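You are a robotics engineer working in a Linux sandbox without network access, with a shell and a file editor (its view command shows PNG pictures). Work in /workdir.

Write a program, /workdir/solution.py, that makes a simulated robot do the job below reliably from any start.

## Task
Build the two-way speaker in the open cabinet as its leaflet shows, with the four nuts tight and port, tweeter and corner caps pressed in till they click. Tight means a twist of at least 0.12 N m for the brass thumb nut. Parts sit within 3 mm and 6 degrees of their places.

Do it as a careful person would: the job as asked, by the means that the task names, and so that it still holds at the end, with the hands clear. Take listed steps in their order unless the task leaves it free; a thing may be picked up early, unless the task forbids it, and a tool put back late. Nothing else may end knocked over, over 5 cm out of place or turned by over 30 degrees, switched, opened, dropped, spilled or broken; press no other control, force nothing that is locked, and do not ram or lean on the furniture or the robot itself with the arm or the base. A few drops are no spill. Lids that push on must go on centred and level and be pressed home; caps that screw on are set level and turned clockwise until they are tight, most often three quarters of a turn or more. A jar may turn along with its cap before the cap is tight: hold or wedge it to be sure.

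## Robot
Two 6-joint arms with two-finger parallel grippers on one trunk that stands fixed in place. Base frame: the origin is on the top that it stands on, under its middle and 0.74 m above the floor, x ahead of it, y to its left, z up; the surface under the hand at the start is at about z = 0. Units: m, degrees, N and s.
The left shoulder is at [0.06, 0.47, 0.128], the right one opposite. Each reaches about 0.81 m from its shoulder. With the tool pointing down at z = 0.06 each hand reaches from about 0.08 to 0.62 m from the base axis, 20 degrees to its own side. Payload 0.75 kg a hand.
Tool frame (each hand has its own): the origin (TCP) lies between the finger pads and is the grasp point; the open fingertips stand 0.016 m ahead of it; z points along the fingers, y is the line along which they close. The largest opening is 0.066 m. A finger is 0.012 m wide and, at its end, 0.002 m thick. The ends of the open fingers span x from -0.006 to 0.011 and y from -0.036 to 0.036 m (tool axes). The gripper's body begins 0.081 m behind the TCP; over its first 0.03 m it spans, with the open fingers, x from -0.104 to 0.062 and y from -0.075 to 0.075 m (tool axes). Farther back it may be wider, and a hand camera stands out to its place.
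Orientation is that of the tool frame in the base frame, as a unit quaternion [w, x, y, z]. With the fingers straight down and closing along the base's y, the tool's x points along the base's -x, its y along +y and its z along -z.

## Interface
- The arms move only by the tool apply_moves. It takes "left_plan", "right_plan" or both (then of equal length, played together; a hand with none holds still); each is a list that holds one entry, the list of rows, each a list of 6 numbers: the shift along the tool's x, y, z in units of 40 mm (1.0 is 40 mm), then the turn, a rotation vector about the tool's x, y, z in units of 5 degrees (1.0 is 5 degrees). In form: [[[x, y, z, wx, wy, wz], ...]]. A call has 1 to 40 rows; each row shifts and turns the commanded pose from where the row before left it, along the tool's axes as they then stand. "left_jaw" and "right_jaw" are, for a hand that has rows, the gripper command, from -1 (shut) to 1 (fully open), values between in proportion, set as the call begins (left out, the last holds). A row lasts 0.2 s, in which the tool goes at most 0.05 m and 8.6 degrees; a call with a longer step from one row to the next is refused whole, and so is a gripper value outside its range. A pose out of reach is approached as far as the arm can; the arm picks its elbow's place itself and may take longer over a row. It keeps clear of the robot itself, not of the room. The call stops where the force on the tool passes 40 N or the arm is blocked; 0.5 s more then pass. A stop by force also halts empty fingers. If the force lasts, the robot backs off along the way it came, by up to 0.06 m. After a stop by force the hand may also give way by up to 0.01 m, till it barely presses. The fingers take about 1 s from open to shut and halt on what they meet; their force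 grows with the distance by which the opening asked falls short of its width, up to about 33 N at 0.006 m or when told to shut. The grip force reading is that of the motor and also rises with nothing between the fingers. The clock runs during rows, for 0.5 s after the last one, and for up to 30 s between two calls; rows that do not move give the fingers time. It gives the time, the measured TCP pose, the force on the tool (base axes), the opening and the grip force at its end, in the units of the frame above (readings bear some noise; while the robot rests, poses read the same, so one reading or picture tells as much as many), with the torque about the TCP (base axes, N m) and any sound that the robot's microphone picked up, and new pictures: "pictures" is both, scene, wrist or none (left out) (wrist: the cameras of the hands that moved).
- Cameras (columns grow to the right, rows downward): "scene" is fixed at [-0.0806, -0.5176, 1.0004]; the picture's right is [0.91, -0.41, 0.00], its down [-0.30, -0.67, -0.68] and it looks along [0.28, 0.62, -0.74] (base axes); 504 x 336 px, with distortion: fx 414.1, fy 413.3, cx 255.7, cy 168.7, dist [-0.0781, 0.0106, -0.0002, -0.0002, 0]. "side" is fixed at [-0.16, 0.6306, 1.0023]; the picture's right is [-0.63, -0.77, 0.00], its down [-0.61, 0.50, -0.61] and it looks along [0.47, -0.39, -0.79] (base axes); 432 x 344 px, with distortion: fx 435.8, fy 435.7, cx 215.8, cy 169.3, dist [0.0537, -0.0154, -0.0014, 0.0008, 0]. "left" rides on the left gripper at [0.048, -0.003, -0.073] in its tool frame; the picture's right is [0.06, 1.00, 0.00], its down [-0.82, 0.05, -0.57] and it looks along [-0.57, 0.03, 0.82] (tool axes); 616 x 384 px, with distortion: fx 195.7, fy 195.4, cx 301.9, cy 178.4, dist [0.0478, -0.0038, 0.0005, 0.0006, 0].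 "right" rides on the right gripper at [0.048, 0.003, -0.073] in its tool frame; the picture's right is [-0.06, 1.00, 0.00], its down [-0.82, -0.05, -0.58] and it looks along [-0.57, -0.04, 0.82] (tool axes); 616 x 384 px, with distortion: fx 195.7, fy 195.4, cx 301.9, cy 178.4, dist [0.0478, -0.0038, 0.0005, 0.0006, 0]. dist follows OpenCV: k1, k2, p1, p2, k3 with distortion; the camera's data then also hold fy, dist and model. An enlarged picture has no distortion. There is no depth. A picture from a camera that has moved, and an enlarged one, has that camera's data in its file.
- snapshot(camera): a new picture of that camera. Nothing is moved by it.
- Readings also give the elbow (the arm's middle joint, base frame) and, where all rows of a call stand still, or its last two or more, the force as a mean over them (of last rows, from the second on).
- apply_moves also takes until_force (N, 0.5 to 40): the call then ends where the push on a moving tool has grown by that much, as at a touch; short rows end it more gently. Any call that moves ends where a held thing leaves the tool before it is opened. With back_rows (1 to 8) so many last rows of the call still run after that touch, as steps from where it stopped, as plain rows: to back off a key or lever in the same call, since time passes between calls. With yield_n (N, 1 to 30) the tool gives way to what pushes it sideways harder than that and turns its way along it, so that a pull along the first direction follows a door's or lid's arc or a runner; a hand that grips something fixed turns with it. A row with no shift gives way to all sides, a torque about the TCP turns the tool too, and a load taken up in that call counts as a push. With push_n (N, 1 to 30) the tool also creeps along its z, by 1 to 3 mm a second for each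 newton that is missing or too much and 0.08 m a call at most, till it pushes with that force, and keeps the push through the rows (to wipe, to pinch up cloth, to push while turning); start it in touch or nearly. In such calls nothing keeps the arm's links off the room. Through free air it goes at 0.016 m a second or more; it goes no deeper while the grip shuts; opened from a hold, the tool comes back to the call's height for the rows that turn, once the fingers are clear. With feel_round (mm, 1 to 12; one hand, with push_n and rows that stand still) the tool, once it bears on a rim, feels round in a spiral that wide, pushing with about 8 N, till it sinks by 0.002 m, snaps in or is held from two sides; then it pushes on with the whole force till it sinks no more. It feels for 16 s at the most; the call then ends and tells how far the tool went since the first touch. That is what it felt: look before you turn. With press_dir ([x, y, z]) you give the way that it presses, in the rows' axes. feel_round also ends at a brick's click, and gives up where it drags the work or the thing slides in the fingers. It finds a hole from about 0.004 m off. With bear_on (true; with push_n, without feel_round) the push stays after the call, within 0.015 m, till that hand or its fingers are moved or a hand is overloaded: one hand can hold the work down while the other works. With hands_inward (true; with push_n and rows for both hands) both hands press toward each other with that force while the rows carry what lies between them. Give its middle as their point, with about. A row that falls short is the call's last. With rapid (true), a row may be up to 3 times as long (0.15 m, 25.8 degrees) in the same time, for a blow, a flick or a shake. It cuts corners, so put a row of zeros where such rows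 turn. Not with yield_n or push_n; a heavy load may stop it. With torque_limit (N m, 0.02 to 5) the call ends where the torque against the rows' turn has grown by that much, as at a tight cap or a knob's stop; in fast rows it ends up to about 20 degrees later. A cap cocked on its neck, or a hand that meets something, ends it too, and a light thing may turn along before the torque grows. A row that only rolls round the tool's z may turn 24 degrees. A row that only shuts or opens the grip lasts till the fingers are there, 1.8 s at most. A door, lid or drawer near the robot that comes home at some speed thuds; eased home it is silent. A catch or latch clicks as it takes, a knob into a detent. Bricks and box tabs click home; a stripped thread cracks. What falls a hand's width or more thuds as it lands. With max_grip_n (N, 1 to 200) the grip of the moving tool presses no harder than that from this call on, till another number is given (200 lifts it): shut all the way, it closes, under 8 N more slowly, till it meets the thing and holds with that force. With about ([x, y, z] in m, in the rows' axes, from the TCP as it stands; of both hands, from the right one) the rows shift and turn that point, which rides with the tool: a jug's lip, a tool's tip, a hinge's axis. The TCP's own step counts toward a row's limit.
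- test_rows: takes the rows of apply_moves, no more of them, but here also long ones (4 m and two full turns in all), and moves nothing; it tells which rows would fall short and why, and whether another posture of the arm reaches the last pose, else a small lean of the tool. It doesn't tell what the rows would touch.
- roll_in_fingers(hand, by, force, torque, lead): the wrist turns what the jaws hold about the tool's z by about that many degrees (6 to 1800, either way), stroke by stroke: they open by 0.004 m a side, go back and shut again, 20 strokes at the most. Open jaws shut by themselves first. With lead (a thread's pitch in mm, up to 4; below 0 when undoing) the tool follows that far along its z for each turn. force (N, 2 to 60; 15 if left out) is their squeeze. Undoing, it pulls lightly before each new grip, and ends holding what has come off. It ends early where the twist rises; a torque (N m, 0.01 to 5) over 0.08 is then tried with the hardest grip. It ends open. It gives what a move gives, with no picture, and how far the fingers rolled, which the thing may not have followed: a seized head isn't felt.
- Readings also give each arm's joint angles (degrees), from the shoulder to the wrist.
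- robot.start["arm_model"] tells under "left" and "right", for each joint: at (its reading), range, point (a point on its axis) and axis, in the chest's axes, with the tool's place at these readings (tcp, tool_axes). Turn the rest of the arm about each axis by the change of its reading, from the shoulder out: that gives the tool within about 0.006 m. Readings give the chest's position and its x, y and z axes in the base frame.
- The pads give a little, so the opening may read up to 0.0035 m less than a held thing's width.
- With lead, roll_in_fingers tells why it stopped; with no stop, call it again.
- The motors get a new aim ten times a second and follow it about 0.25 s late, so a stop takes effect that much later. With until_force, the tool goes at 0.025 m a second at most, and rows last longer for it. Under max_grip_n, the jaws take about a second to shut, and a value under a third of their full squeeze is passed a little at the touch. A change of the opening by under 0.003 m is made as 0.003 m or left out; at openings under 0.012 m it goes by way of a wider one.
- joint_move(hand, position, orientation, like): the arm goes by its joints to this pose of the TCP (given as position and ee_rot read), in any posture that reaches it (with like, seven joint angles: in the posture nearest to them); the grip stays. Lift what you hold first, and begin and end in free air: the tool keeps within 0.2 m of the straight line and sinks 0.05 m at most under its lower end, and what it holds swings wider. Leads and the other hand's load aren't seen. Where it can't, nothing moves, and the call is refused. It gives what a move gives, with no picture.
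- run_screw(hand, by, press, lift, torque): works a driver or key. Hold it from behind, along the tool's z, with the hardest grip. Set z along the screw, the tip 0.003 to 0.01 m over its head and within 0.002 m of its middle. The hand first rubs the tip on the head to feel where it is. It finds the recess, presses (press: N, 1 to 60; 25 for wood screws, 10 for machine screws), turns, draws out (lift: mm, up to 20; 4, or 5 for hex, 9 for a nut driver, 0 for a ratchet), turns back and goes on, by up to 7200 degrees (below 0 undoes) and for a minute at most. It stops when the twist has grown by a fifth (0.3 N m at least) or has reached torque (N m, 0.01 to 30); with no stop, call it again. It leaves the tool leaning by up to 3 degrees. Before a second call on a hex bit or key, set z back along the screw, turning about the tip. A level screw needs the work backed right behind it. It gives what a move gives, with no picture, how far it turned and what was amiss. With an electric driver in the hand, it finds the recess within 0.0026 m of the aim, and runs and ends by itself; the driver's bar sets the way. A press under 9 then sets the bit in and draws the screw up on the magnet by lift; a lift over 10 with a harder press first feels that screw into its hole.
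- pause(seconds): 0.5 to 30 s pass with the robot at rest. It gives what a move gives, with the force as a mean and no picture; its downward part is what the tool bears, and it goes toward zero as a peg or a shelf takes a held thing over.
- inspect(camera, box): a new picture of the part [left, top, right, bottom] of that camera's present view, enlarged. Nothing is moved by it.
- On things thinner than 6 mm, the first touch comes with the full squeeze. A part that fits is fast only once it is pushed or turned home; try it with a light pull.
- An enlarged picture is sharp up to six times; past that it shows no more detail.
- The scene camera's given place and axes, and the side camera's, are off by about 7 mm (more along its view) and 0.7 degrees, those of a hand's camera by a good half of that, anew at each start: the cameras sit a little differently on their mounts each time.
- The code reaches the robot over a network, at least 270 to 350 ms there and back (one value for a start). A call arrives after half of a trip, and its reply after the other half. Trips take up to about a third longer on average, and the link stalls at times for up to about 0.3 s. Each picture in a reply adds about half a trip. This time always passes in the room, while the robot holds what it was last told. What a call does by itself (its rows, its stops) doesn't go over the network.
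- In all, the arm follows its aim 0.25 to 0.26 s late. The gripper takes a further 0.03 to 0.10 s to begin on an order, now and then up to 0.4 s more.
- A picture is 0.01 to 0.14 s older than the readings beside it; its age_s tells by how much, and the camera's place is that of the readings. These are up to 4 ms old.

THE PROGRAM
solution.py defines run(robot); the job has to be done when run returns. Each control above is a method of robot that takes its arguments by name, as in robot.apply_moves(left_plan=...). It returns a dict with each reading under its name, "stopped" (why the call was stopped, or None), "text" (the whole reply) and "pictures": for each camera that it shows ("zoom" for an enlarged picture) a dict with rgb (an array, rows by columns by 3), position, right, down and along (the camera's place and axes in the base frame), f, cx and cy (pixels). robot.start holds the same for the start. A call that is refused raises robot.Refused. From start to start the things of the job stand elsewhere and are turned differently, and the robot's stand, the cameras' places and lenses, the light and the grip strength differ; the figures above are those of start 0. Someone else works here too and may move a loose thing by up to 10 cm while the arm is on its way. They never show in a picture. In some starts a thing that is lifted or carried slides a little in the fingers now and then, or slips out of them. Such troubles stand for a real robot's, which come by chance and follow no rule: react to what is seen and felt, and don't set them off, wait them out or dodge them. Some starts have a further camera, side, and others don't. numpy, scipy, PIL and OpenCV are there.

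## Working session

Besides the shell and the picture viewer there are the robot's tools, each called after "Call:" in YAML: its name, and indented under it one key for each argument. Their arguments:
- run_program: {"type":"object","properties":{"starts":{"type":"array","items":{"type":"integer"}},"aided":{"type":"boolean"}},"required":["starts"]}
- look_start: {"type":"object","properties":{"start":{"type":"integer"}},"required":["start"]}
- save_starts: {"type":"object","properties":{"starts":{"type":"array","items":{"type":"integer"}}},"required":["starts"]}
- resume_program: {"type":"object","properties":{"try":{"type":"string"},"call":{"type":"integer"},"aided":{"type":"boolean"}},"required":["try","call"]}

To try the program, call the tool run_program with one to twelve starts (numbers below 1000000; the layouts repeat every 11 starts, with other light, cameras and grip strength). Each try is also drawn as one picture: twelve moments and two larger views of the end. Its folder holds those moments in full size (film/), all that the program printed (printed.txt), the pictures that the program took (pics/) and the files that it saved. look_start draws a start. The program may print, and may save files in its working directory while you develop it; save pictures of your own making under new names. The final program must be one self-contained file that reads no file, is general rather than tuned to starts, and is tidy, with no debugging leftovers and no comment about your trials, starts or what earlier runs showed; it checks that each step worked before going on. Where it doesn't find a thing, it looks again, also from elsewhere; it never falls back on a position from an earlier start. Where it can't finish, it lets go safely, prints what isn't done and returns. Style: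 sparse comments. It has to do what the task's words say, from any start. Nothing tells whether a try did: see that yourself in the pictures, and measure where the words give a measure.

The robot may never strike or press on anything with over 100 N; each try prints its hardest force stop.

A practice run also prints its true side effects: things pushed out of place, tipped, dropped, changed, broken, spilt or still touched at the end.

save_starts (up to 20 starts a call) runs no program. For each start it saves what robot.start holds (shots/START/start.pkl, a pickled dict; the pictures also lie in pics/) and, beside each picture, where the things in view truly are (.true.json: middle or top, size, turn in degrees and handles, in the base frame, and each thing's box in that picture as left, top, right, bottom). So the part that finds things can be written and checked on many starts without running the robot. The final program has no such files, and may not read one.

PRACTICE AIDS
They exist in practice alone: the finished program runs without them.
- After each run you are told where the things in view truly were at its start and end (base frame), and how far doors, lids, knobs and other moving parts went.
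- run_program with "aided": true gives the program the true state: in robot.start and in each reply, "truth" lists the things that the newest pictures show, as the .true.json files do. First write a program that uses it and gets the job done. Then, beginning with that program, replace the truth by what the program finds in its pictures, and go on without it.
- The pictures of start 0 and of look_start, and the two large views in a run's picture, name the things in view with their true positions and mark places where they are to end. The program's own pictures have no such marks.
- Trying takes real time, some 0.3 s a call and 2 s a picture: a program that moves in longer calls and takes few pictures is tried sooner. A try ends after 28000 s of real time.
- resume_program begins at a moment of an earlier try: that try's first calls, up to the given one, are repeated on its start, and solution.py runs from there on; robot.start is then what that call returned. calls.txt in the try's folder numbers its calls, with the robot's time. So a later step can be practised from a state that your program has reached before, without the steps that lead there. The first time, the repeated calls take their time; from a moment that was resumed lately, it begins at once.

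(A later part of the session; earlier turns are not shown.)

```bash
cd /workdir && cat src/p3b_spots.py src/p4_bench.py
```

```text
# ---------------------------------------------------------------- finding things by their colours

# A paint is a range of lightness, red over green and green over blue, all as logarithms relative to the table.
WOOD = (-1.3, .05, .11), (.5, .25, .42)
DARK = (-9, -.2, -.3), (-.45, .02, -.04)
GREY = (-.5, -.17, -.32), (.5, -.03, -.11)
WHITE = (-.02, -.1, -.14), (.8, .02, -.025)
GREEN = (-1.5, -2, -.2), (.3, -.17, .6)
BRASS = (-1, -.12, .33), (.6, .21, 2)
ORANGE = (-1, .23, .1), (.6, 1, 2)
BEECH = (-.8, .11, .1), (.3, .23, .36)
GLARE = (.12, -.16, -.05), (.9, .2, .6)
SHADOW = (-9, -1, -1), (-.35, 1, 2)


def outline(shape, at=(0, 0), count=16):
    return rim(shape, 0, ANY, at, count)[:, :2]


HOLES = np.vstack([outline(33., WOOFER_HOLE), outline(10., TWEETER_HOLE, 8), outline(10., PORT_HOLE, 8)])

# A pattern is a list of terms: paints, whether they must be there or not, a height, and points at that height.
PATTERNS = {
    CABINET: [([WOOD], 1, 80, np.r_[outline((62, 102), count=48), outline((35, 70), count=24)]),
              ([WOOD], -1, 80, outline((84, 124), count=48))],
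    BOARD: [([GREEN], 1, 2, np.array([(x, y) for x in (-10, 0, 10) for y in (-24, 24)] +
                                     [(x, y) for x in (-42, 42) for y in (-8, 8)])),
            ([GREEN], -1, 2, outline((52, 34), count=32)), ([DARK, GREY], 1, 24, outline(11.))],
    BLOCK: [([WHITE], 1, 30, np.r_[outline((28, 16), count=24), outline((16, 6))]),
            ([WHITE], -1, 30, outline((41, 29), count=32))],
    BRACE: [([BEECH], 1, 30, outline((55, 2), count=48)), ([BEECH], -1, 30, outline((68, 24), count=48))],
    BAFFLE: [([DARK], 1, 20, np.r_[outline((65, 105), count=48), outline(46., WOOFER_HOLE)]), ([DARK], -1, 20, HOLES),
             ([DARK], -1, 20, outline((78, 118), count=48))],
    TWEETER: [([GREY], 1, 22, outline(20.)), ([DARK], 1, 25, outline(8.)), ([GREY], -1, 22, outline(33.))],
    PORT: [([DARK], 1, 48, np.r_[outline(18.), outline(13.)]), ([DARK], -1, 48, outline(27.))],
    WOOFER: [([BRASS], 1, 42, outline(26.)), ([DARK], 1, 49, outline(38.)),
             ([GREY], 1, 45, np.array([(a * x, b * y) for a in (-1, 1) for b in (-1, 1) for x, y in ((43, 30), (30, 43))]))],
    WASHER: [([ORANGE], 1, 5, outline(5.6)), ([ORANGE], -1, 5, outline(12.5))],
    NUT: [([BRASS, GLARE], 1, 12, outline(7.)), ([BRASS], -1, 12, outline(17.)), ([SHADOW, BRASS], 1, 12, np.zeros((1, 2)))],
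    CAP: [([GREY], 1, 13, np.r_[outline(6.), outline(2.5, count=4)]), ([GREY, DARK], -1, 13, outline(16.))],
}
PATTERNS.update({
    stance: [(paints, 1, .6 * stance.height, outline(np.multiply(stance.shape, .5))),
             (paints, -1, .6 * stance.height, outline(np.add(stance.shape, 7 + stance.height / 4)))]
    for part, paints in ((BLOCK, [WHITE]), (BRACE, [BEECH]), (TWEETER, [GREY, DARK]), (PORT, [DARK]),
                         (NUT, [BRASS]), (CAP, [GREY])) for stance in part.stances[1:] if stance.height < 50})
WORKSPACE = (-20, -230), (730, 680)


def shades(colours):
    r, g, b = np.moveaxis(np.log(colours + 8), -1, 0)
    return np.stack([(r + g + b) / 3, r - g, g - b], -1)


def lattice(low, high, step):
    xs, ys = (np.arange(a, b, step, dtype=np.float32) for a, b in zip(low, high))
    return np.stack(np.meshgrid(xs, ys, np.float32(0), indexing="ij"), -1)[:, :, 0]


def table_shade(views):
    """The most common colour of the bench in these pictures."""
    grid = lattice((60, -200), (540, 420), 6)
    seen = []
    for view in views:
        X = app(inv(view.eye), grid)
        seen.append(shades(view.sample(view.project(X), .8))[view.shows(X)])
    seen = np.concatenate(seen)
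    scaled = seen[::len(seen) // 1500 + 1] / [.22, .025, .035]
    near = norm(scaled[:, None] - scaled) < 1
    lit = scaled[:, 0] > np.median(scaled[:, 0]) - .5
    return scaled[near[(near.sum(1) * lit).argmax()]].mean(0) * [.22, .025, .035]


def spots(view, table, kind, area=WORKSPACE, lift=0., most=8):
    """Where the kind's pattern shows in a picture: scores up to 1 and poses, the best first."""
    step = 2 if np.max(kind.shape) < 65 else 4
    margin = np.max(kind.shape) + 24
    low, high = np.array(area[0]) - margin, np.array(area[1]) + margin
    coarse = lattice(low, high, 20)
    coarse = coarse[view.shows(app(inv(view.eye), coarse + UP * lift))]
    if len(coarse) < 2:
        return []
    grid, layers = lattice(np.maximum(coarse.min(0)[:2] - 20, low), np.minimum(coarse.max(0)[:2] + 20, high), step), []
    for paints, sign, z, _ in PATTERNS[kind]:
        X = app(inv(view.eye), grid + UP * (z + lift))
        shade = shades(view.sample(view.project(X), .8)) - table
        inside = [(np.minimum(shade - low, high - shade) / (.1, .02, .025)).min(-1) for low, high in paints]
        layers.append((sign * np.clip(np.max(inside, 0), -1, 1) * view.shows(X)).astype(np.float32))
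    yaws = np.arange(0, kind.period, min(6 / np.max(kind.shape), .2) * step / 2) if kind.period else [0.]
    scores = []
    for yaw in yaws:
        terms = []
        for layer, (_, _, _, points) in zip(layers, PATTERNS[kind]):
            cells = np.rint(points @ turn(2, yaw)[:2, :2].T / step).astype(int)
            reach = abs(cells).max()
            kernel = np.zeros((2 * reach + 1,) * 2, np.float32)
            np.add.at(kernel, tuple((cells + reach).T), 1 / len(cells))
            terms.append(cv2.filter2D(layer, -1, kernel, borderType=cv2.BORDER_CONSTANT))
        scores.append((np.mean(terms, 0) + np.min(terms, 0)) / 2)
    best = np.max(scores, 0) * ((grid[..., :2] > area[0]) & (grid[..., :2] < area[1])).all(-1)
    found = []
    while len(found) < most and best.max() > .2:
        i, j = np.unravel_index(best.argmax(), best.shape)
        near = norm(grid - grid[i, j]) < 1.5 * np.min(kind.shape) + 8
        x, y, _ = grid[near & (best > best[i, j] - .04)].mean(0)
        found.append((best[i, j], flat(x, y, lift, yaws[np.argmax([score[i, j] for score in scores])])))
        best[near] = 0
    return found

# ---------------------------------------------------------------- moving and looking about the bench

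GAZE = 12 * DEG
FIXTURES = [Thing(Kind("mast", 45., 900), flat(0, 0))] + [
    Thing(Kind("arm base", radius, height), flat(60, y)) for y in (-470, 470) for radius, height in ((100., 60), (70., 170))]


def hand_points(opening):
    """Points on the surface of the gripper, in the tool's frame: fingers, rail, cameras and wrist."""
    points = []
    for up in (0, 6, 13, 21, 30, 42, 55, 68, 82):
        front, back = min(8.3 + .2 * up, 20), max(-1.8 - .45 * up, -31)
        points += [(x, side * (opening / 2 + y), TIP - up) for side in (-1, 1) for y in (0, min(1.6 + .46 * up, 28))
                   for x in (back, (back + front) / 2, front)]
    points += [(x, y, z) for x in (-22, 22) for y in (-80, -54, -27, 0, 27, 54, 80) for z in (-78, -102)]
    points += [(x, y, z) for x, z in ((-42, -83), (-62, -100), (-83, -91), (-104, -82), (-116, -107)) for y in (-22, 0, 22)]
    points += [(x, y, z) for x, z in ((42, -72), (53, -62), (66, -74)) for y in (-13, 13)]
    points += [(x, y, z) for x, y in outline(42., count=8) for z in (-130, -170, -215)]
    return np.array(points, float)


class Leaflet:
    """The tent card behind the cabinet. T is the middle of its front edge."""
    LEAN = 29 * DEG

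    def __init__(self):
        self.T, self.half = flat(530, 240), 280.

    def distance(self, points):
        x, y, z = np.moveaxis(app(inv(self.T), points), -1, 0)
        beyond = np.stack([z * np.sin(self.LEAN) - x * np.cos(self.LEAN), abs(y) - self.half, z - 285])
        return norm(np.moveaxis(np.maximum(beyond, 0), 0, -1)) + np.minimum(beyond.max(0), 0)

    def find(self, views):
        slope = turn(1, self.LEAN) @ UP
        edges = np.vstack([segment((0, -205, 1), (0, 205, 1), slope, -YELLOWER, 60)] +
                          [segment((0, y, 1), (0, y, 1) + 150 * slope, (0, -np.sign(y), 0), -YELLOWER, 25) for y in (-210, 210)])
        found = max((fit(views, lambda eye: edges, flat(x, y), [20, 20, .5, .002, .04, .03], 14)
                     for x in (535, 560) for y in range(150, 330, 20)), key=lambda found: found.count)
        log('leaflet', found.share, found.count, found.T[:3, 3], yaw_of(found.T) / DEG)
        if found.share > .35:
            self.T, self.half = found.T, 211.


class Bench:
    """Both arms, and what is known of the things around them."""

    def __init__(self, robot):
        self.robot = robot
        self.left, self.right = Arm(robot, "left"), Arm(robot, "right")
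        self.cabinet = Thing(CABINET, np.eye(4))
        self.things, self.leaflet = [self.cabinet], Leaflet()
        self.fitted, self.rests, self.scene_error = [], [], None
        self.upset, self.seat_ways = set(), []

    def room(self, points, things):
        """Distance from each point to the nearest of these things and of the fixtures."""
        return np.min([thing.distance(points) for thing in [self.leaflet] + FIXTURES + things], 0)

    def clearance(self, arm, poses, opening=None):
        points = hand_points(arm.opening if opening is None else opening)
        if arm.held:
            points = np.r_[points, arm.held.corners(arm.grip)]
        swept = np.array([app(T, points) for T in poses])
        return min(self.room(swept, self.things).min(), swept[..., 2].min())

    def raised(self, arm, T, height):
        above = shifted(T, UP * max(height - T[2, 3], 0))
        inward = -turn(2, arm.bearing(T[:3, 3]))[:, 0]
        for pull in range(0, 150, 6):
            if arm.reaches(shifted(above, pull * inward)):
                return shifted(above, pull * inward)
        return T

    def travel(self, arm, goal, **options):
        """Goes up as far as needed, across, and down to the goal."""
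        start, best = arm.tool, None
        for height in (0, 70, 100, 130, 160, 190, 230, 280):
            a, b = self.raised(arm, start, height), self.raised(arm, goal, height)
            qa, qb = arm.joints(a), arm.joints(b)
            way = [arm.place(qa + (qb - qa) * t) for t in np.linspace(0, 1, 16)]
            length = sum(norm(A[:3, 3] - B[:3, 3]) for A, B in zip(way, way[1:]))
            swing = sum(norm(gap(A, B)[3:]) for A, B in zip(way, way[1:]))
            spare = self.clearance(arm, way, max(arm.opening, options.get("opening", 0)))
            spare -= min(22, 3 + length / 4 + 30 * swing)
            if best is None or spare > best[0] + 1:
                best = spare, a, b, qa, qb, length, swing
            if spare > 0:
                break
        _, a, b, qa, qb, length, swing = best
        rows = int(max(length / (24 if arm.held else 32), swing / (5.8 * DEG))) + 2
        path = [arm.joints(T) for T in between(start, a, 20)] if norm(gap(start, a)) > 1 else []
        path += [qa + (qb - qa) * (t - np.sin(2 * np.pi * t) / 16) for t in np.arange(1, rows + 1) / rows]
        path += [arm.joints(T) for T in between(b, goal, 18)] if norm(gap(b, goal)) > 1 else []
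        if arm.drive(path, **{"rest": 2, **options}):
            raise Setback(f"the {arm.side} arm was stopped on its way")

    def vantage(self, arm, target, distance, heading, lean=(0, 0)):
        """A pose from which the hand's camera looks at a point, as nearly from the wanted side as it can."""
        outward = turn(2, arm.bearing(target))[:, 0]
        for extra in np.arange(0, 62, 4) * DEG:
            for more in (0, 40, 80):
                ray = unit(np.r_[lean, -1] + np.tan(extra) * outward)
                R = rot(unit(np.cross(-UP, ray)) * np.arccos(-ray[2])) @ downward(heading, GAZE)
                T = pose(target - (distance + more) * ray - R @ arm.mount[:3, 3], R)
                if arm.reaches(T, 4 * DEG) and self.clearance(arm, [T], FULL_OPENING) > 25:
                    return T
        return None

    def look(self, arm, points=None, margin=1.15):
        """A picture by the hand's camera (by the fixed one if there is no arm), enlarged round the points if there are any."""
        camera, box = arm.side if arm else "scene", None
        if points is not None:
            wide = View(self.robot.start["pictures"][camera])
            pixels = np.clip(wide.project(app(inv(arm.tool @ arm.mount if arm else wide.eye), points)), 0, wide.size)
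            extent = wide.size * max(((pixels.max(0) - pixels.min(0)) * margin / wide.size).max(), 1 / 5.9)
            if extent[0] < .7 * wide.size[0]:
                corner = np.clip((pixels.max(0) + pixels.min(0) - extent) / 2, 0, wide.size - extent)
                box = [int(v) for v in np.r_[corner, corner + extent]]
        reply = self.robot.inspect(camera=camera, box=box) if box else self.robot.snapshot(camera=camera)
        return View(next(iter(reply["pictures"].values())), arm)

    def park(self, arm):
        rest = pose((300, 480 * arm.sign, 250), downward(0))
        if norm(arm.tool[:3, 3] - rest[:3, 3]) > 30:
            self.travel(arm, rest)

    def use(self, arm):
        """Gets the other arm out of the way."""
        self.park(self.right if arm is self.left else self.left)

    # The readings are off by some degrees per joint. Pictures of the cabinet and of the fingers tell by how much.

    def calibration_poses(self, arm):
        target = app(self.cabinet.T, (0, 0, 70))
        bearing = arm.bearing(target)
        side, out = turn(2, bearing)[:2, 1], turn(2, bearing)[:2, 0]
        if arm is self.left:
            plan = [(0, 280, 0, 0), (-65, 210, .25, 0), (-140, 200, 0, -.2), (-80, 270, -.3, .2), (0, 180, 0, -.15),
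                    (70, 230, -.25, .15), (140, 200, .1, 0), (60, 200, .3, .35)]
        else:
            plan = [(0, 340, 0, .3), (-70, 300, .3, .5), (-125, 300, -.3, .8), (0, 420, -.4, 1.2), (70, 290, -.3, .5),
                    (125, 320, .3, .8), (20, 250, .1, 1.1)]
        poses = [self.vantage(arm, target, distance, bearing + roll * DEG, a * side + b * out)
                 for roll, distance, a, b in plan]
        return [T for T in poses if T is not None]

    def calibrate(self):
        for attempt in range(3):
            sightings = []
            for arm in (self.left, self.right):
                self.sight_cabinet(arm, sightings)
                self.park(arm)
            for dropped in range(3):
                counts = [sum(view.arm is arm and not own for view, own, _ in sightings)
                          for arm in (self.left, self.right)]
                if counts[0] < 6 or counts[1] < 4:
                    break
                misfits = self.adjust(sightings)
                if misfits.max() < 5:
                    return
                del sightings[misfits.argmax()]
            self.find_cabinet()
        raise Trouble("the arms could not be calibrated on the cabinet")

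    def sight_cabinet(self, arm, sightings):
        good = 0
        self.use(arm)
        for number, T in enumerate(self.calibration_poses(arm)):
            self.travel(arm, T, opening=(66, 30, 66, 48)[number % 4], pictures="wrist")
            wide = View(arm.reply["pictures"][arm.side], arm)
            fingers = locate([wide], finger_edges(arm.opening), np.eye(4), [2, 2, 4, .01, .01, .02], 2,
                             [inv(arm.mount)])
            if fingers.share > .6:
                sightings.append((wide, True, Fit(inv(arm.mount) @ fingers.T, information=fingers.information)))
            doubt = (1, .4, .25, .15)[min(good, 3)]
            found = self.free_fit(wide, self.cabinet.T, doubt)
            if found.share < .6 and doubt < 1:
                found = self.free_fit(wide, self.cabinet.T, 1)
            if found.share < .6:
                continue
            close = self.look(arm, self.cabinet.corners(wide.eye @ found.T), 1.05)
            found = fit([close], cabinet_edges, found.T, [9, 9, 9, .1, .1, .1], 2, [np.eye(4)])
            log('cal', arm.side, number, 'fingers', round(fingers.share, 2), 'cab', round(found.share, 2), found.count)
            if found.share > .6:
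                sightings.append((close, False, found))
                good += 1
                if good < 4:
                    self.adjust(sightings)

    def free_fit(self, view, guess, doubt):
        """The cabinet in the camera's frame, with little trust in where the camera is."""
        spread = np.array([22, 22, 10, .07, .07, .08]) * doubt
        fits = [locate([view], cabinet_edges, guess @ flat(0, 0, 0, half), spread, 5, [inv(view.eye)])
                for half in ((0, np.pi) if doubt == 1 else (0,))]
        fits = [fit([view], cabinet_edges, inv(view.eye) @ f.T, [30, 30, 30, .2, .2, .2], 3, [np.eye(4)]) for f in fits]
        return max(fits, key=lambda found: found.count)

    def adjust(self, sightings):
        """Solves for both arms' errors and the cabinet's pose. Returns each sighting's misfit."""
        arms = [self.left, self.right]
        floor = np.diag(np.array([.25, .25, .25, .07 * DEG, .07 * DEG, .07 * DEG]) ** 2)
        terms = []
        for view, own, found in sightings:
            scatter = np.linalg.inv(found.information + np.diag([1e-3] * 3 + [10] * 3)) + floor
            terms.append((arms.index(view.arm), view.q, own, found.T, np.linalg.cholesky(np.linalg.inv(scatter)).T))
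        view, _, found = next(sighting for sighting in sightings if not sighting[1])
        standing = levelled(view.eye @ found.T)
        per_arm = np.r_[np.array([.8, .4, .4, 3, 3, 3]) * DEG, 5, 5, 1, .2 * DEG, .2 * DEG, 0, 4, 4, 6, [.5 * DEG] * 3]
        spread = np.r_[per_arm, per_arm, 300, 300, 0, 0, 0, 1]

        def apply(x):
            x = x * spread
            for arm, own in zip(arms, x[:36].reshape(2, 3, 6)):
                arm.offset, arm.mount = own[0], nudged(arm.stated_mount, own[2])
                arm.base = nudged(pose(arm.shoulder), own[1]) @ pose(-arm.shoulder)
            self.cabinet.T = nudged(standing, x[36:])

        def misfit(x):
            apply(x)
            out = [x]
            for k, q, own, seen, weight in terms:
                arm = arms[k]
                out.append(weight @ gap(seen, inv(arm.mount) if own else inv(arm.place(q) @ arm.mount) @ self.cabinet.T))
            return np.concatenate(out)

        answer = least_squares(misfit, np.zeros(len(spread)), method="lm", ftol=1e-4)
        apply(answer.x)
        misfits = norm(answer.fun[len(spread):].reshape(-1, 6))
        log('adj', misfits.max(), self.cabinet.T[:3, 3], yaw_of(self.cabinet.T) / DEG)
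        return misfits
```

```bash
cd /workdir && cat src/p5_scout.py
```

```text
# ---------------------------------------------------------------- keeping track of the parts

SURVEY = {"right": [(90, -90), (260, -90), (430, -90), (600, -90)],
          "left": [(80, 190), (230, 160), (380, 160), (520, 180), (490, 450), (340, 450), (190, 450)]}


def lying_spread(kind, doubt):
    """How far a part on the bench may be from a guess. The baffle can lie tipped on its rest."""
    if kind is BAFFLE:
        return np.array([doubt, doubt, doubt / 2, .008 * doubt, .008 * doubt, .01 * doubt])
    return np.array([doubt, doubt, .5, .002, .002, .025 * doubt if kind.period else .001])


class Scout(Bench):
    def loose(self, kind):
        return [thing for thing in self.things if thing.kind.part is kind]

    def missing(self, kind):
        held = [arm.held for arm in (self.left, self.right) if arm.held]
        return kind.count - sum(thing.kind.part is kind for thing in self.things + self.fitted + held)

    def find_cabinet(self):
        cameras = [name for name in ("scene", "side") if name in self.robot.start["pictures"]]
        for needed in (.6, .25):
            views = [View(self.robot.snapshot(camera=name)["pictures"][name]) for name in cameras]
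            found = [spot for view in views for spot in spots(view, table_shade([view]), CABINET, most=1)]
            score, T = max(found, key=lambda spot: spot[0], default=(0, None))
            if score > needed:
                self.cabinet.T = T
                return
            for arm in (self.left, self.right):
                self.travel(arm, pose((330, 600 * arm.sign, 280), downward(0)))
        raise Trouble("the cabinet was not found")

    def overview(self, arm, target, heading=0., lean=(0, 0)):
        T = self.vantage(arm, np.r_[target[:2], 0], 370, heading, lean)
        if T is None:
            return []
        self.use(arm)
        self.travel(arm, T, **({} if arm.held else {"opening": FULL_OPENING}))
        view = View(self.robot.inspect(camera=arm.side, box=[162, 0, 442, 175])["pictures"]["zoom"], arm)
        keep('s', view)
        return [view]

    def survey(self, lean=(0, 0)):
        views = []
        for arm in (self.right, self.left):
            own = [view for target in SURVEY[arm.side] for view in self.overview(arm, target, 0, lean)]
            if arm.table is None:
                arm.table = table_shade(own)
            views += own
        self.leaflet.find([view for view in views if view.shows(app(inv(view.eye), [(550, y, 0) for y in range(0, 500, 50)])).any()])
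        self.things = [self.cabinet]
        for kind in KIT:
            self.identify(kind, views)
        self.rests += [Thing(BAFFLE, levelled(thing.T)) for thing in self.loose(BAFFLE)]
        return views

    def vacant(self, T):
        return all(thing.distance(np.r_[T[:2, 3], thing.T[2, 3] + 3]) > 1 + 5 * (thing.height < 15) for thing in self.things)

    def identify(self, kind, views):
        """Adds the missing parts of a kind that these pictures show."""
        wanted = self.missing(kind)
        if wanted <= 0:
            return
        lift = 12 if kind is BAFFLE else 0
        hits = [(score, shifted(T, UP * lift), view) for view in views for score, T in spots(view, view.arm.table, kind)
                if score > (.3 if kind is BAFFLE else .45) and self.vacant(T)]
        places = []
        for score, T, view in sorted(hits, key=lambda hit: -hit[0]):
            place = next((p for p in places if norm(p[0][1][:2, 3] - T[:2, 3]) < np.min(kind.shape) + 8), None)
            if place is None:
                places.append([(score, T, view)])
            else:
                place.append((score, T, view))
        verdicts = []
        for place in places[:wanted + 6]:
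            fits = []
            for score, T, view in place[:3]:
                found = locate([view], kind.edges, T, lying_spread(kind, 8 if lift else 3), 4 if lift else 2)
                fits.append((found.share, found.T, view))
                if found.share > .75:
                    break
            share, T, view = max(fits, key=lambda entry: entry[0])
            if share > .5:
                verdicts.append((2 * place[0][0] + share, Thing(kind, T, view)))
            if sum(score > 2.6 for score, _ in verdicts) >= wanted:
                break
        verdicts.sort(key=lambda verdict: -verdict[0])
        log('identify', kind.name, [(round(float(m), 2), t.T[:2, 3].round(0)) for m, t in verdicts])
        self.things += [thing for _, thing in verdicts[:wanted]]

    def identify_fallen(self, kind, views):
        """Adds a part that these pictures show lying in another way than upright."""
        hits = [(score, Thing(stance, T, view)) for stance in kind.stances[1:] if stance in PATTERNS for view in views
                for score, T in spots(view, view.arm.table, stance) if score > .4 and self.vacant(T)]
        log('fallen', kind.name, [(round(float(m), 2), kind.stances.index(t.kind), t.T[:2, 3].round(0)) for m, t in hits])
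        tried = []
        for _, thing in sorted(hits, key=lambda hit: -hit[0]):
            if len(tried) < 3 and all(norm(thing.T[:2, 3] - place) > 15 for place in tried):
                tried.append(thing.T[:2, 3])
                self.things.append(thing)
                if self.examine(thing):
                    return

    def search(self, kind, near=None):
        """Looks for a part that is missing: near where it was, then all over the bench."""
        self.upset.add(kind)
        known = len(self.loose(kind))
        for lean in ((0, 0), (.35, 0), (-.3, .3), (0, -.4)) if near is not None else ():
            views = self.overview(self.left if near[1] > 40 else self.right, near, 0, lean)
            for step in (self.identify, self.identify_fallen):
                step(kind, views)
                if len(self.loose(kind)) > known:
                    return
        for lean in ((0, 0), (.3, .25), (-.25, -.3)):
            views = self.survey(lean)
            if self.missing(kind):
                self.identify_fallen(kind, views)
            if self.loose(kind):
                return
        raise Trouble(f"no {kind.name} was found")

    def examine(self, thing):
        """Finds out from close by how a part lies. Says whether it is there, and forgets it if it isn't."""
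        part, middle = thing.kind.part, app(thing.T, UP * thing.height / 2)
        size = np.hypot(np.max(part.shape), part.height / 2)
        stands = [(arm, self.vantage(arm, middle, 130 + 2 * size, arm.bearing(middle) + turned,
                                     .4 * turn(2, arm.bearing(middle) + aside)[:2, 0]))
                  for turned, aside in ((0, 0), (1, 1), (-1, -1)) for arm in
                  ((self.left, self.right) if middle[1] > 0 else (self.right, self.left))]
        for arm, T in [stand for stand in stands if stand[1] is not None][:3]:
            self.use(arm)
            self.travel(arm, T, opening=FULL_OPENING)
            view = self.look(arm, middle + (size + 8) * np.r_[np.eye(3), -np.eye(3)], 1)
            verdicts = sorted((self.fit_stance(view, stance, middle) for stance in part.stances), key=lambda v: -v[0])
            _, stance, found = verdicts[0]
            keep('examine', view, T=found.T, kind=part.name, stance=part.stances.index(stance), middle=middle)
            log('examine', part.name, [(part.stances.index(s), round(m), round(f.share, 2)) for m, s, f in verdicts], found.T[:2, 3])
            if found.share > .55:
                thing.kind, thing.height, thing.T, thing.examined = stance, stance.height, found.T, True
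                return True
        self.things.remove(thing)
        return False

    def fit_stance(self, view, stance, middle):
        """How well a way of lying explains the picture: the edges that are found count for it, the others against it."""
        model = stance.likeness
        spread = lying_spread(stance, 5) * [1, 1, 1, 1, 1, 1.6]
        yaws = np.arange(0, stance.period, min(np.pi / 6, 14 / np.max(stance.shape))) if stance.period else [0]
        found = max((locate([view], model, flat(*middle[:2], 0, yaw), spread) for yaw in yaws), key=merit)
        return merit(found), stance, found

    def sight(self, arm, thing, doubt=4.):
        """Takes a close look at a loose part. Says whether it is still there."""
        view = self.look(arm, thing.corners(margin=2 * doubt), 1)
        found = locate([view], thing.kind.edges, thing.T, lying_spread(thing.kind, doubt))
        keep('sight', view, T=found.T, kind=thing.kind.name, stance=thing.kind.part.stances.index(thing.kind))
        log('sight', thing.kind.name, found.share, found.count, gap(thing.T, found.T)[:3])
        if found.share > .55:
            thing.T = found.T
        return found.share > .55

    # The speaker is followed by the edges of the cabinet or, once that is shut, of its front.

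    def has(self, kind):
        return any(thing.kind is kind for thing in self.fitted)

    def speaker_edges(self, eye):
        if self.has(BAFFLE):
            front = [thing for thing in self.fitted if thing.kind in (TWEETER, PORT, WOOFER)]
            edges = [rim((70., 110.), FRONT, -YELLOWER, count=160, trim=4)]
            edges += [rim(radius, FRONT, YELLOWER, at, count) for kind, radius, at, count in
                      ((WOOFER, 40., WOOFER_HOLE, 48), (TWEETER, 17.5, TWEETER_HOLE, 24), (PORT, 16.4, PORT_HOLE, 24))
                      if not self.has(kind)]
            edges = np.vstack(edges + [moved(plain(thing.kind.edges), thing.T)(eye) for thing in front])
            edges = edges[edges[:, 2] > FRONT - 1]
            blockers = [thing for thing in self.fitted if thing.kind in (NUT, WASHER, CAP)]
        else:
            edges, blockers = cabinet_edges(eye), self.fitted
        for thing in blockers:
            local, top = inv(thing.T), 2 if thing.kind is BOARD else thing.kind.height
            edges = edges[~covered(app(local, edges[:, :3]), app(local, eye), np.add(thing.kind.shape, 3.), top)]
        foot = rim((70., 110.), 0, -LIGHTER, count=80, trim=4)
        return np.vstack([edges, foot[facing(foot, eye) & (norm(eye[:2]) > 250)]])

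    def comb(self, view, guess, stray, free=2e-4):
        """Searches a picture for the speaker, up to stray mm from the guess."""
        step = min(stray, 17)
        spread = [step, step, 200 * free, free, free, .008 * step]
        shifts = lattice([-stray + step] * 2, [stray] * 2, 2 * step).reshape(-1, 3)
        return max((locate([view], self.speaker_edges, shifted(guess, shift), spread, 3) for shift in shifts),
                   key=lambda found: found.count)

    def sight_speaker(self, arm, stray=0):
        """Says whether the hand's camera finds the speaker where it was thought to be."""
        view, guess = self.look(arm), levelled(self.cabinet.T)
        if arm.held:
            view.hide(arm.held.corners(view.tool @ arm.grip, 1))
        found = fit([view], self.speaker_edges, guess, [2.5, 2.5, .04, 2e-4, 2e-4, .015], 2.5)
        if found.share < .7:
            found = self.comb(view, guess, stray or 7)
        keep('speaker', view, T=found.T, fitted=[(t.kind.name, t.T) for t in self.fitted])
        log('speaker', found.share, found.count, gap(guess, found.T)[:3], gap(guess, found.T)[3:] / DEG)
        if found.share > (.6 if stray else .5) and found.count > (40 if stray else 24):
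            self.cabinet.T = found.T
            return True
        return False

    # The fixed camera is too far off to tell where the speaker is, but it tells well how far it has moved.

    def watch(self, stray, free=2e-4):
        arm, error = self.left, np.eye(4) if self.scene_error is None else self.scene_error
        guess = error @ levelled(self.cabinet.T)
        view = self.look(None, self.cabinet.corners(guess, stray + 12), 1)
        view.hide(app(error @ arm.tool, hand_points(arm.opening)))
        if arm.held:
            view.hide(arm.held.corners(error @ arm.tool @ arm.grip))
        found = self.comb(view, guess, stray, free)
        keep('speaker', view, T=found.T, fitted=[(t.kind.name, t.T) for t in self.fitted])
        log('watch', stray, found.share, found.count, gap(guess, found.T)[:3], gap(guess, found.T)[3:] / DEG)
        return found.T if found.share > .5 and found.count > 40 else None

    def mark_speaker(self):
        seen = self.watch(51, .015) if self.scene_error is None else self.watch(3)
        if seen is not None:
            self.scene_error = seen @ inv(levelled(self.cabinet.T))

    def follow_speaker(self):
        """Says whether the fixed camera finds the speaker."""
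        for stray in (5, 119) if self.scene_error is not None else ():
            seen = self.watch(stray)
            if seen is not None:
                self.cabinet.T = levelled(inv(self.scene_error) @ seen)
                return True
        return False

    def find_speaker(self):
        """Looks for the speaker from high up, with the hand whose view is free."""
        self.follow_speaker()
        arm = self.right if self.left.held and self.left.held.kind in (BAFFLE, WOOFER) else self.left
        for turned, lean in ((0, (0, 0)), (0, (.3, .3)), (-1, (-.3, 0))):
            top = app(self.cabinet.T, (0, 0, 80))
            T = self.vantage(arm, top, 270, arm.bearing(top) + turned, lean)
            if T is None:
                continue
            self.use(arm)
            self.travel(arm, T)
            if self.sight_speaker(arm, 119):
                return self.use(self.left)
        raise Trouble("the cabinet was lost from sight")
```

```bash
cd /workdir && cat src/p6_hands.py
```

```text
# ---------------------------------------------------------------- taking and putting down

PAD = 3.
HOVER = 32.
PITCHES = (0, -12, 12, -24, 24, -33, 33, -40, 40, -46, 46, -52)
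SKEWS = (0, -12, 12, -24, 24)


def pad_point(kind):
    """The point between the fingertips that goes to the part's hold. A nut has to be on the wrist's axis."""
    return np.array([0 if kind is NUT else PAD, 0, TIP])


def open_width(kind):
    return min(kind.width + (14 if kind.part is BLOCK else 10), FULL_OPENING)


def depth(kind):
    """How far the fingertips go down beside the part."""
    return kind.height - kind.hold[2, 3] if kind is not BAFFLE else 7


def hover(kind):
    return max(HOVER, depth(kind) + 12)


def backed(T, by):
    return shifted(T, -by * T[:3, 2])


class Grasp:
    """A way to take a part: the turn about its upright, a skew of the fingers, and their lean."""

    def __init__(self, arm, spin, skew=0., pitch=0.):
        self.arm, self.spin, self.skew, self.pitch = arm, spin, skew, pitch
        self.cost, self.room = 0., 0.

    def tool(self, kind, T):
        spin = flat(0, 0, 0, self.spin)
        hold = T @ (kind.hold @ spin if kind.period > np.pi else spin @ kind.hold)
        R = hold[:3, :3] @ downward(self.skew, self.pitch)
        dip = max(np.sin(self.pitch) * (pad_point(kind)[0] - edge) for edge in (-1.8, 8.2))
        return pose(hold[:3, 3] + max(1.2 + dip - hold[2, 3], 0) * UP - R @ pad_point(kind), R)


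class Hands(Scout):
    def strain(self, arm, poses):
        """How awkward these poses are for the arm; infinite if it can't take one of them."""
        if not all(arm.reaches(T, 2 * DEG) for T in poses):
            return np.inf
        q = arm.joints(poses[0])
        return abs(q[5]) + abs(q[3]) + 4 * max(50 * DEG - q[2], 0) + 4 * max(25 * DEG - q[4], 0)

    def hand_room(self, T, opening, ignore):
        points = hand_points(opening)
        swept = np.array([app(backed(T, by), points) for by in (0, 12, HOVER)])
        near = [thing for thing in self.things if thing not in ignore and thing.distance(T[:3, 3]) < 230]
        shy = 32 * min((np.pi - tilt_of(T)) / (15 * DEG), 1)
        return min(self.room(swept, near).min(), self.room(swept, []).min() - shy, swept[0, points[:, 2] < -30, 2].min())

    def clutter(self, thing, T):
        """The share of the ground under the fingertips that didn't look like bare bench."""
        if thing.view is None or thing.kind.hold[2, 3] > 18 or thing.kind is BAFFLE:
            return 0.
        half = open_width(thing.kind) / 2
        points = app(T, [(x, side * (half + y), TIP) for x in (-3, 3, 9) for y in (1, 5) for side in (-1, 1)])
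        X = app(inv(thing.view.eye), np.c_[points[:, :2], np.full(len(points), 10)])
        shade = shades(thing.view.sample(thing.view.project(X)[None], .8)[0]) - thing.view.arm.table
        return np.mean((abs(shade[:, 1:]) > (.08, .13)).any(1) & thing.view.shows(X))

    def best_grasp(self, thing, grasps):
        kind = thing.kind
        for grasp in grasps:
            T = grasp.tool(kind, thing.T)
            grasp.cost = self.strain(grasp.arm, [T, shifted(T, 7 * UP), backed(T, hover(kind))])
            if grasp.cost < np.inf:
                grasp.room = self.hand_room(T, open_width(kind), [thing])
                grasp.cost += 1.2 * max(7 - grasp.room, 0) + (abs(grasp.pitch) / 8 + abs(grasp.skew) / 6) / DEG
                grasp.cost += 8 * self.clutter(thing, T)
                grasp.cost += 5 * sum(norm(rotvec(R.T @ T[:3, :3])) < .5 for R in thing.failed)
        return min((grasp for grasp in grasps if grasp.cost < np.inf), key=lambda grasp: grasp.cost, default=None)

    def useful_grasp(self, thing, room):
        """A grasp with which the left hand can take the part to its seat or, if it has fallen over, tip it up."""
        kind, ways = thing.kind, self.seat_ways
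        if kind.righted:
            tip = tilt_of(kind.body @ inv(kind.righted.body))
            ways = [(spin, tip / 2 - 7 * DEG) for spin in kind.turns()]
            ways += [(np.pi, -tip / 2 - 7 * DEG)] * (kind.period > np.pi)
        grasp = self.best_grasp(thing, [Grasp(self.left, spin, 0, pitch) for spin, pitch in ways])
        return grasp if grasp and grasp.room > room and len(thing.failed) < 2 else None

    def any_grasp(self, thing):
        kind = thing.kind
        grasp = self.best_grasp(thing, [Grasp(arm, spin, skew * DEG, pitch * DEG) for arm in (self.left, self.right)
                                        for spin in kind.spins() for skew in (SKEWS if kind.period else (0,))
                                        for pitch in PITCHES])
        if grasp is None:
            raise Trouble(f"the {kind.name} is out of reach")
        return grasp

    def take(self, thing, grasp):
        """Picks a part up. Says whether the hand holds it."""
        arm, kind = grasp.arm, thing.kind
        self.use(arm)
        self.travel(arm, backed(grasp.tool(kind, thing.T), hover(kind)), opening=open_width(kind))
        before = thing.T
        if not self.sight(arm, thing):
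            self.things.remove(thing)
            self.search(kind.part, thing.T[:3, 3])
            return False
        if norm(thing.T[:2, 3] - before[:2, 3]) > 5:
            return False
        T = grasp.tool(kind, thing.T)
        arm.line(backed(T, depth(kind) + 6), 8, rest=1)
        miss = arm.settle(T, pad_point(kind), 1., min(depth(kind) + 1, 6), 3)
        high = (app(arm.tool, pad_point(kind)) - app(T, pad_point(kind)))[2]
        log('take', kind.name, arm.side, 'spin', grasp.spin / DEG, 'pitch', grasp.pitch / DEG, 'room', grasp.room, 'miss', miss, 'high', high)
        if miss > 3.5 or high > 2.5:
            thing.failed.append(T[:3, :3])
            arm.line(backed(T, hover(kind)))
            return False
        tool = Grasp(arm, grasp.spin, 0, grasp.pitch).tool(kind, thing.T) if grasp.skew else arm.tool
        if kind.period <= np.pi:
            thing.T = thing.T @ flat(0, 0, 0, grasp.spin)
        grip = inv(tool) @ thing.T
        arm.grip = shifted(grip, [0, -app(grip, kind.hold[:3, 3])[1], 0])
        arm.jaws(0)
        log('shut', arm.opening, arm.reply[arm.side + '_finger_force'])
        if self.grips(arm, kind):
            arm.held = thing
            self.things.remove(thing)
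            arm.line(shifted(arm.tool, 7 * UP), 4)
            arm.line(self.raised(arm, arm.tool, arm.tool[2, 3] + 22), 10, rest=1)
            if self.grips(arm, kind) and self.sight_held(arm, 2.):
                return True
            arm.line(shifted(T, UP), 6)
            self.things.append(thing)
            arm.held = None
        thing.failed.append(T[:3, :3])
        thing.examined = False
        arm.jaws(open_width(kind))
        arm.line(backed(T, hover(kind)))
        return False

    def grips(self, arm, kind):
        return -(12 if kind.part is BLOCK else 5) < arm.opening - kind.width < 2.5

    def sight_held(self, arm, doubt=1.):
        """Measures how the part sits in the fingers. It may have slid, or swung about the line between them."""
        thing, frames = arm.held, [inv(arm.mount)]
        model = plain(thing.kind.edges)
        view = self.look(arm, thing.corners(arm.tool @ arm.grip, 2 * doubt), 1)
        spread = np.array([.8, .8, .5, .025, .025, .012 if thing.kind.period else .001]) * doubt
        found = fit([view], model, arm.grip, spread, 1.5 * doubt, frames)
        if found.share < .7:
            swings = [pose((PAD, 0, TIP - 2), turn(1, angle * DEG)) @ pose((-PAD, 0, 2 - TIP))
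                      for angle in (0, -10, 10, -22, 22, -36, 36)]
            others = [locate([view], model, swing @ arm.grip, np.maximum(spread, [3, 3, 3, .05, .05, 0]), 2, frames)
                      for swing in swings]
            other = max(others, key=lambda entry: entry.share)
            found = other if other.share > found.share + .1 else found
        keep('held', view, grip=found.T, guess=arm.grip, kind=thing.kind.name, stance=thing.kind.part.stances.index(thing.kind))
        log('held', thing.kind.name, found.share, found.count, gap(arm.grip, found.T)[:3], gap(arm.grip, found.T)[3:] / DEG)
        if found.share > .5:
            arm.grip = found.T
        return found.share > .5

    def check_held(self, arm):
        if not (self.grips(arm, arm.held.kind) and self.sight_held(arm)):
            raise Setback(f"the {arm.held.kind.name} is not where it was in the fingers")

    def let_go(self, arm, opening):
        arm.jaws(opening)
        arm.held = None

    def free_place(self, arm):
        """A place for the held part from which the left hand can take it as it needs to."""
        thing, kind = arm.held, arm.held.kind
        grid = lattice((110, -90), (500, 530 - np.max(kind.shape)), 20).reshape(-1, 3)
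        foot = np.array([(x, y, 4) for scale in (1, .5) for x, y in outline(np.multiply(kind.shape, scale), count=24)])
        away = norm(grid - thing.T[:3, 3])
        far = np.maximum(norm(grid[:, :2] - self.left.shoulder[:2]) - 460, 0) / 25 + away / 300
        far += np.maximum(norm(grid[:, :2] - arm.shoulder[:2]) - 560, 0) / 25 + 6 * (away < 60) * bool(thing.failed)
        places = [] if thing.failed or kind.part in self.upset and kind.part.stances[1:] else [(0, thing.T)]
        for yaw in np.arange(0, 360, 30) * DEG:
            room = self.room(grid[:, None] + app(flat(0, 0, 0, yaw), foot), self.things + self.rests).min(1)
            cost = far + np.maximum(35 - np.minimum(room, self.cabinet.distance(grid + 4 * UP) - 70), 0) / 3
            places += [(cost[k], flat(*grid[k, :2], 0, yaw)) for k in np.flatnonzero(room > 6)]
        best = np.inf, None
        for cost, T in sorted(places, key=lambda place: place[0])[:3000]:
            tool = T @ inv(arm.grip)
            cost += self.strain(arm, [tool, shifted(tool, 25 * UP)]) if cost < best[0] else np.inf
            if cost < best[0]:
                cost += 2 * max(8 - self.hand_room(tool, open_width(kind), []), 0)
            grasp = cost < best[0] and self.useful_grasp(Thing(kind, T), 4)
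            if grasp and kind.righted:
                cost += grasp.cost + max(14 - grasp.room, 0) / 2
            if grasp and cost < best[0]:
                best = cost, T
        if best[1] is None:
            raise Trouble("there is no free place on the bench")
        return best[1]

    def set_down(self, arm):
        thing, T = arm.held, self.free_place(arm)
        self.travel(arm, shifted(T, 22 * UP) @ inv(arm.grip))
        self.sight_held(arm)
        if arm.opening < 3:
            raise Setback(f"the {thing.kind.name} is gone from the fingers")
        arm.line(shifted(T, 4 * UP) @ inv(arm.grip), 6)
        arm.line(shifted(T, -.7 * UP) @ inv(arm.grip), 1.5)
        rest = arm.tool @ arm.grip
        log('set down', thing.kind.name, rest[:3, 3])
        self.let_go(arm, open_width(thing.kind))
        self.things.append(Thing(thing.kind, pose((*rest[:2, 3], T[2, 3]), T[:3, :3])))
        arm.line(backed(arm.tool, hover(thing.kind)), 10)

    def recover(self):
        """Empties the hands after a setback, and looks for what has fallen."""
        for arm in (self.left, self.right):
            thing = arm.held
            arm.jaws(0 if thing else arm.opening)
            if thing and arm.opening > 3:
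                self.set_down(arm)
            elif thing:
                arm.held = None
                self.search(thing.kind.part, arm.tool[:3, 3])

    def fetch(self, kind):
        """Gets a part of this kind into the left hand, held in one of the ways that reach its seat."""
        for attempt in range(18):
            if not self.loose(kind):
                self.search(kind)
            thing = min(self.loose(kind), key=lambda thing: norm(thing.T[:2, 3] - self.left.shoulder[:2]))
            if kind in self.upset and kind.stances[1:] and not (thing.examined or self.examine(thing)):
                self.search(kind, thing.T[:3, 3])
                continue
            useful = self.useful_grasp(thing, 2.5)
            grasp = useful or self.any_grasp(thing)
            arm, stance = grasp.arm, thing.kind
            if not self.take(thing, grasp):
                continue
            if not stance.righted and arm is self.left and not grasp.skew and (grasp.spin, grasp.pitch) in self.seat_ways:
                return
            if useful:
                arm.grip = arm.grip @ stance.body @ inv(stance.righted.body)
                arm.held = Thing(stance.righted, thing.T)
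            self.set_down(arm)
        raise Trouble(f"the {kind.name} could not be picked up")
```

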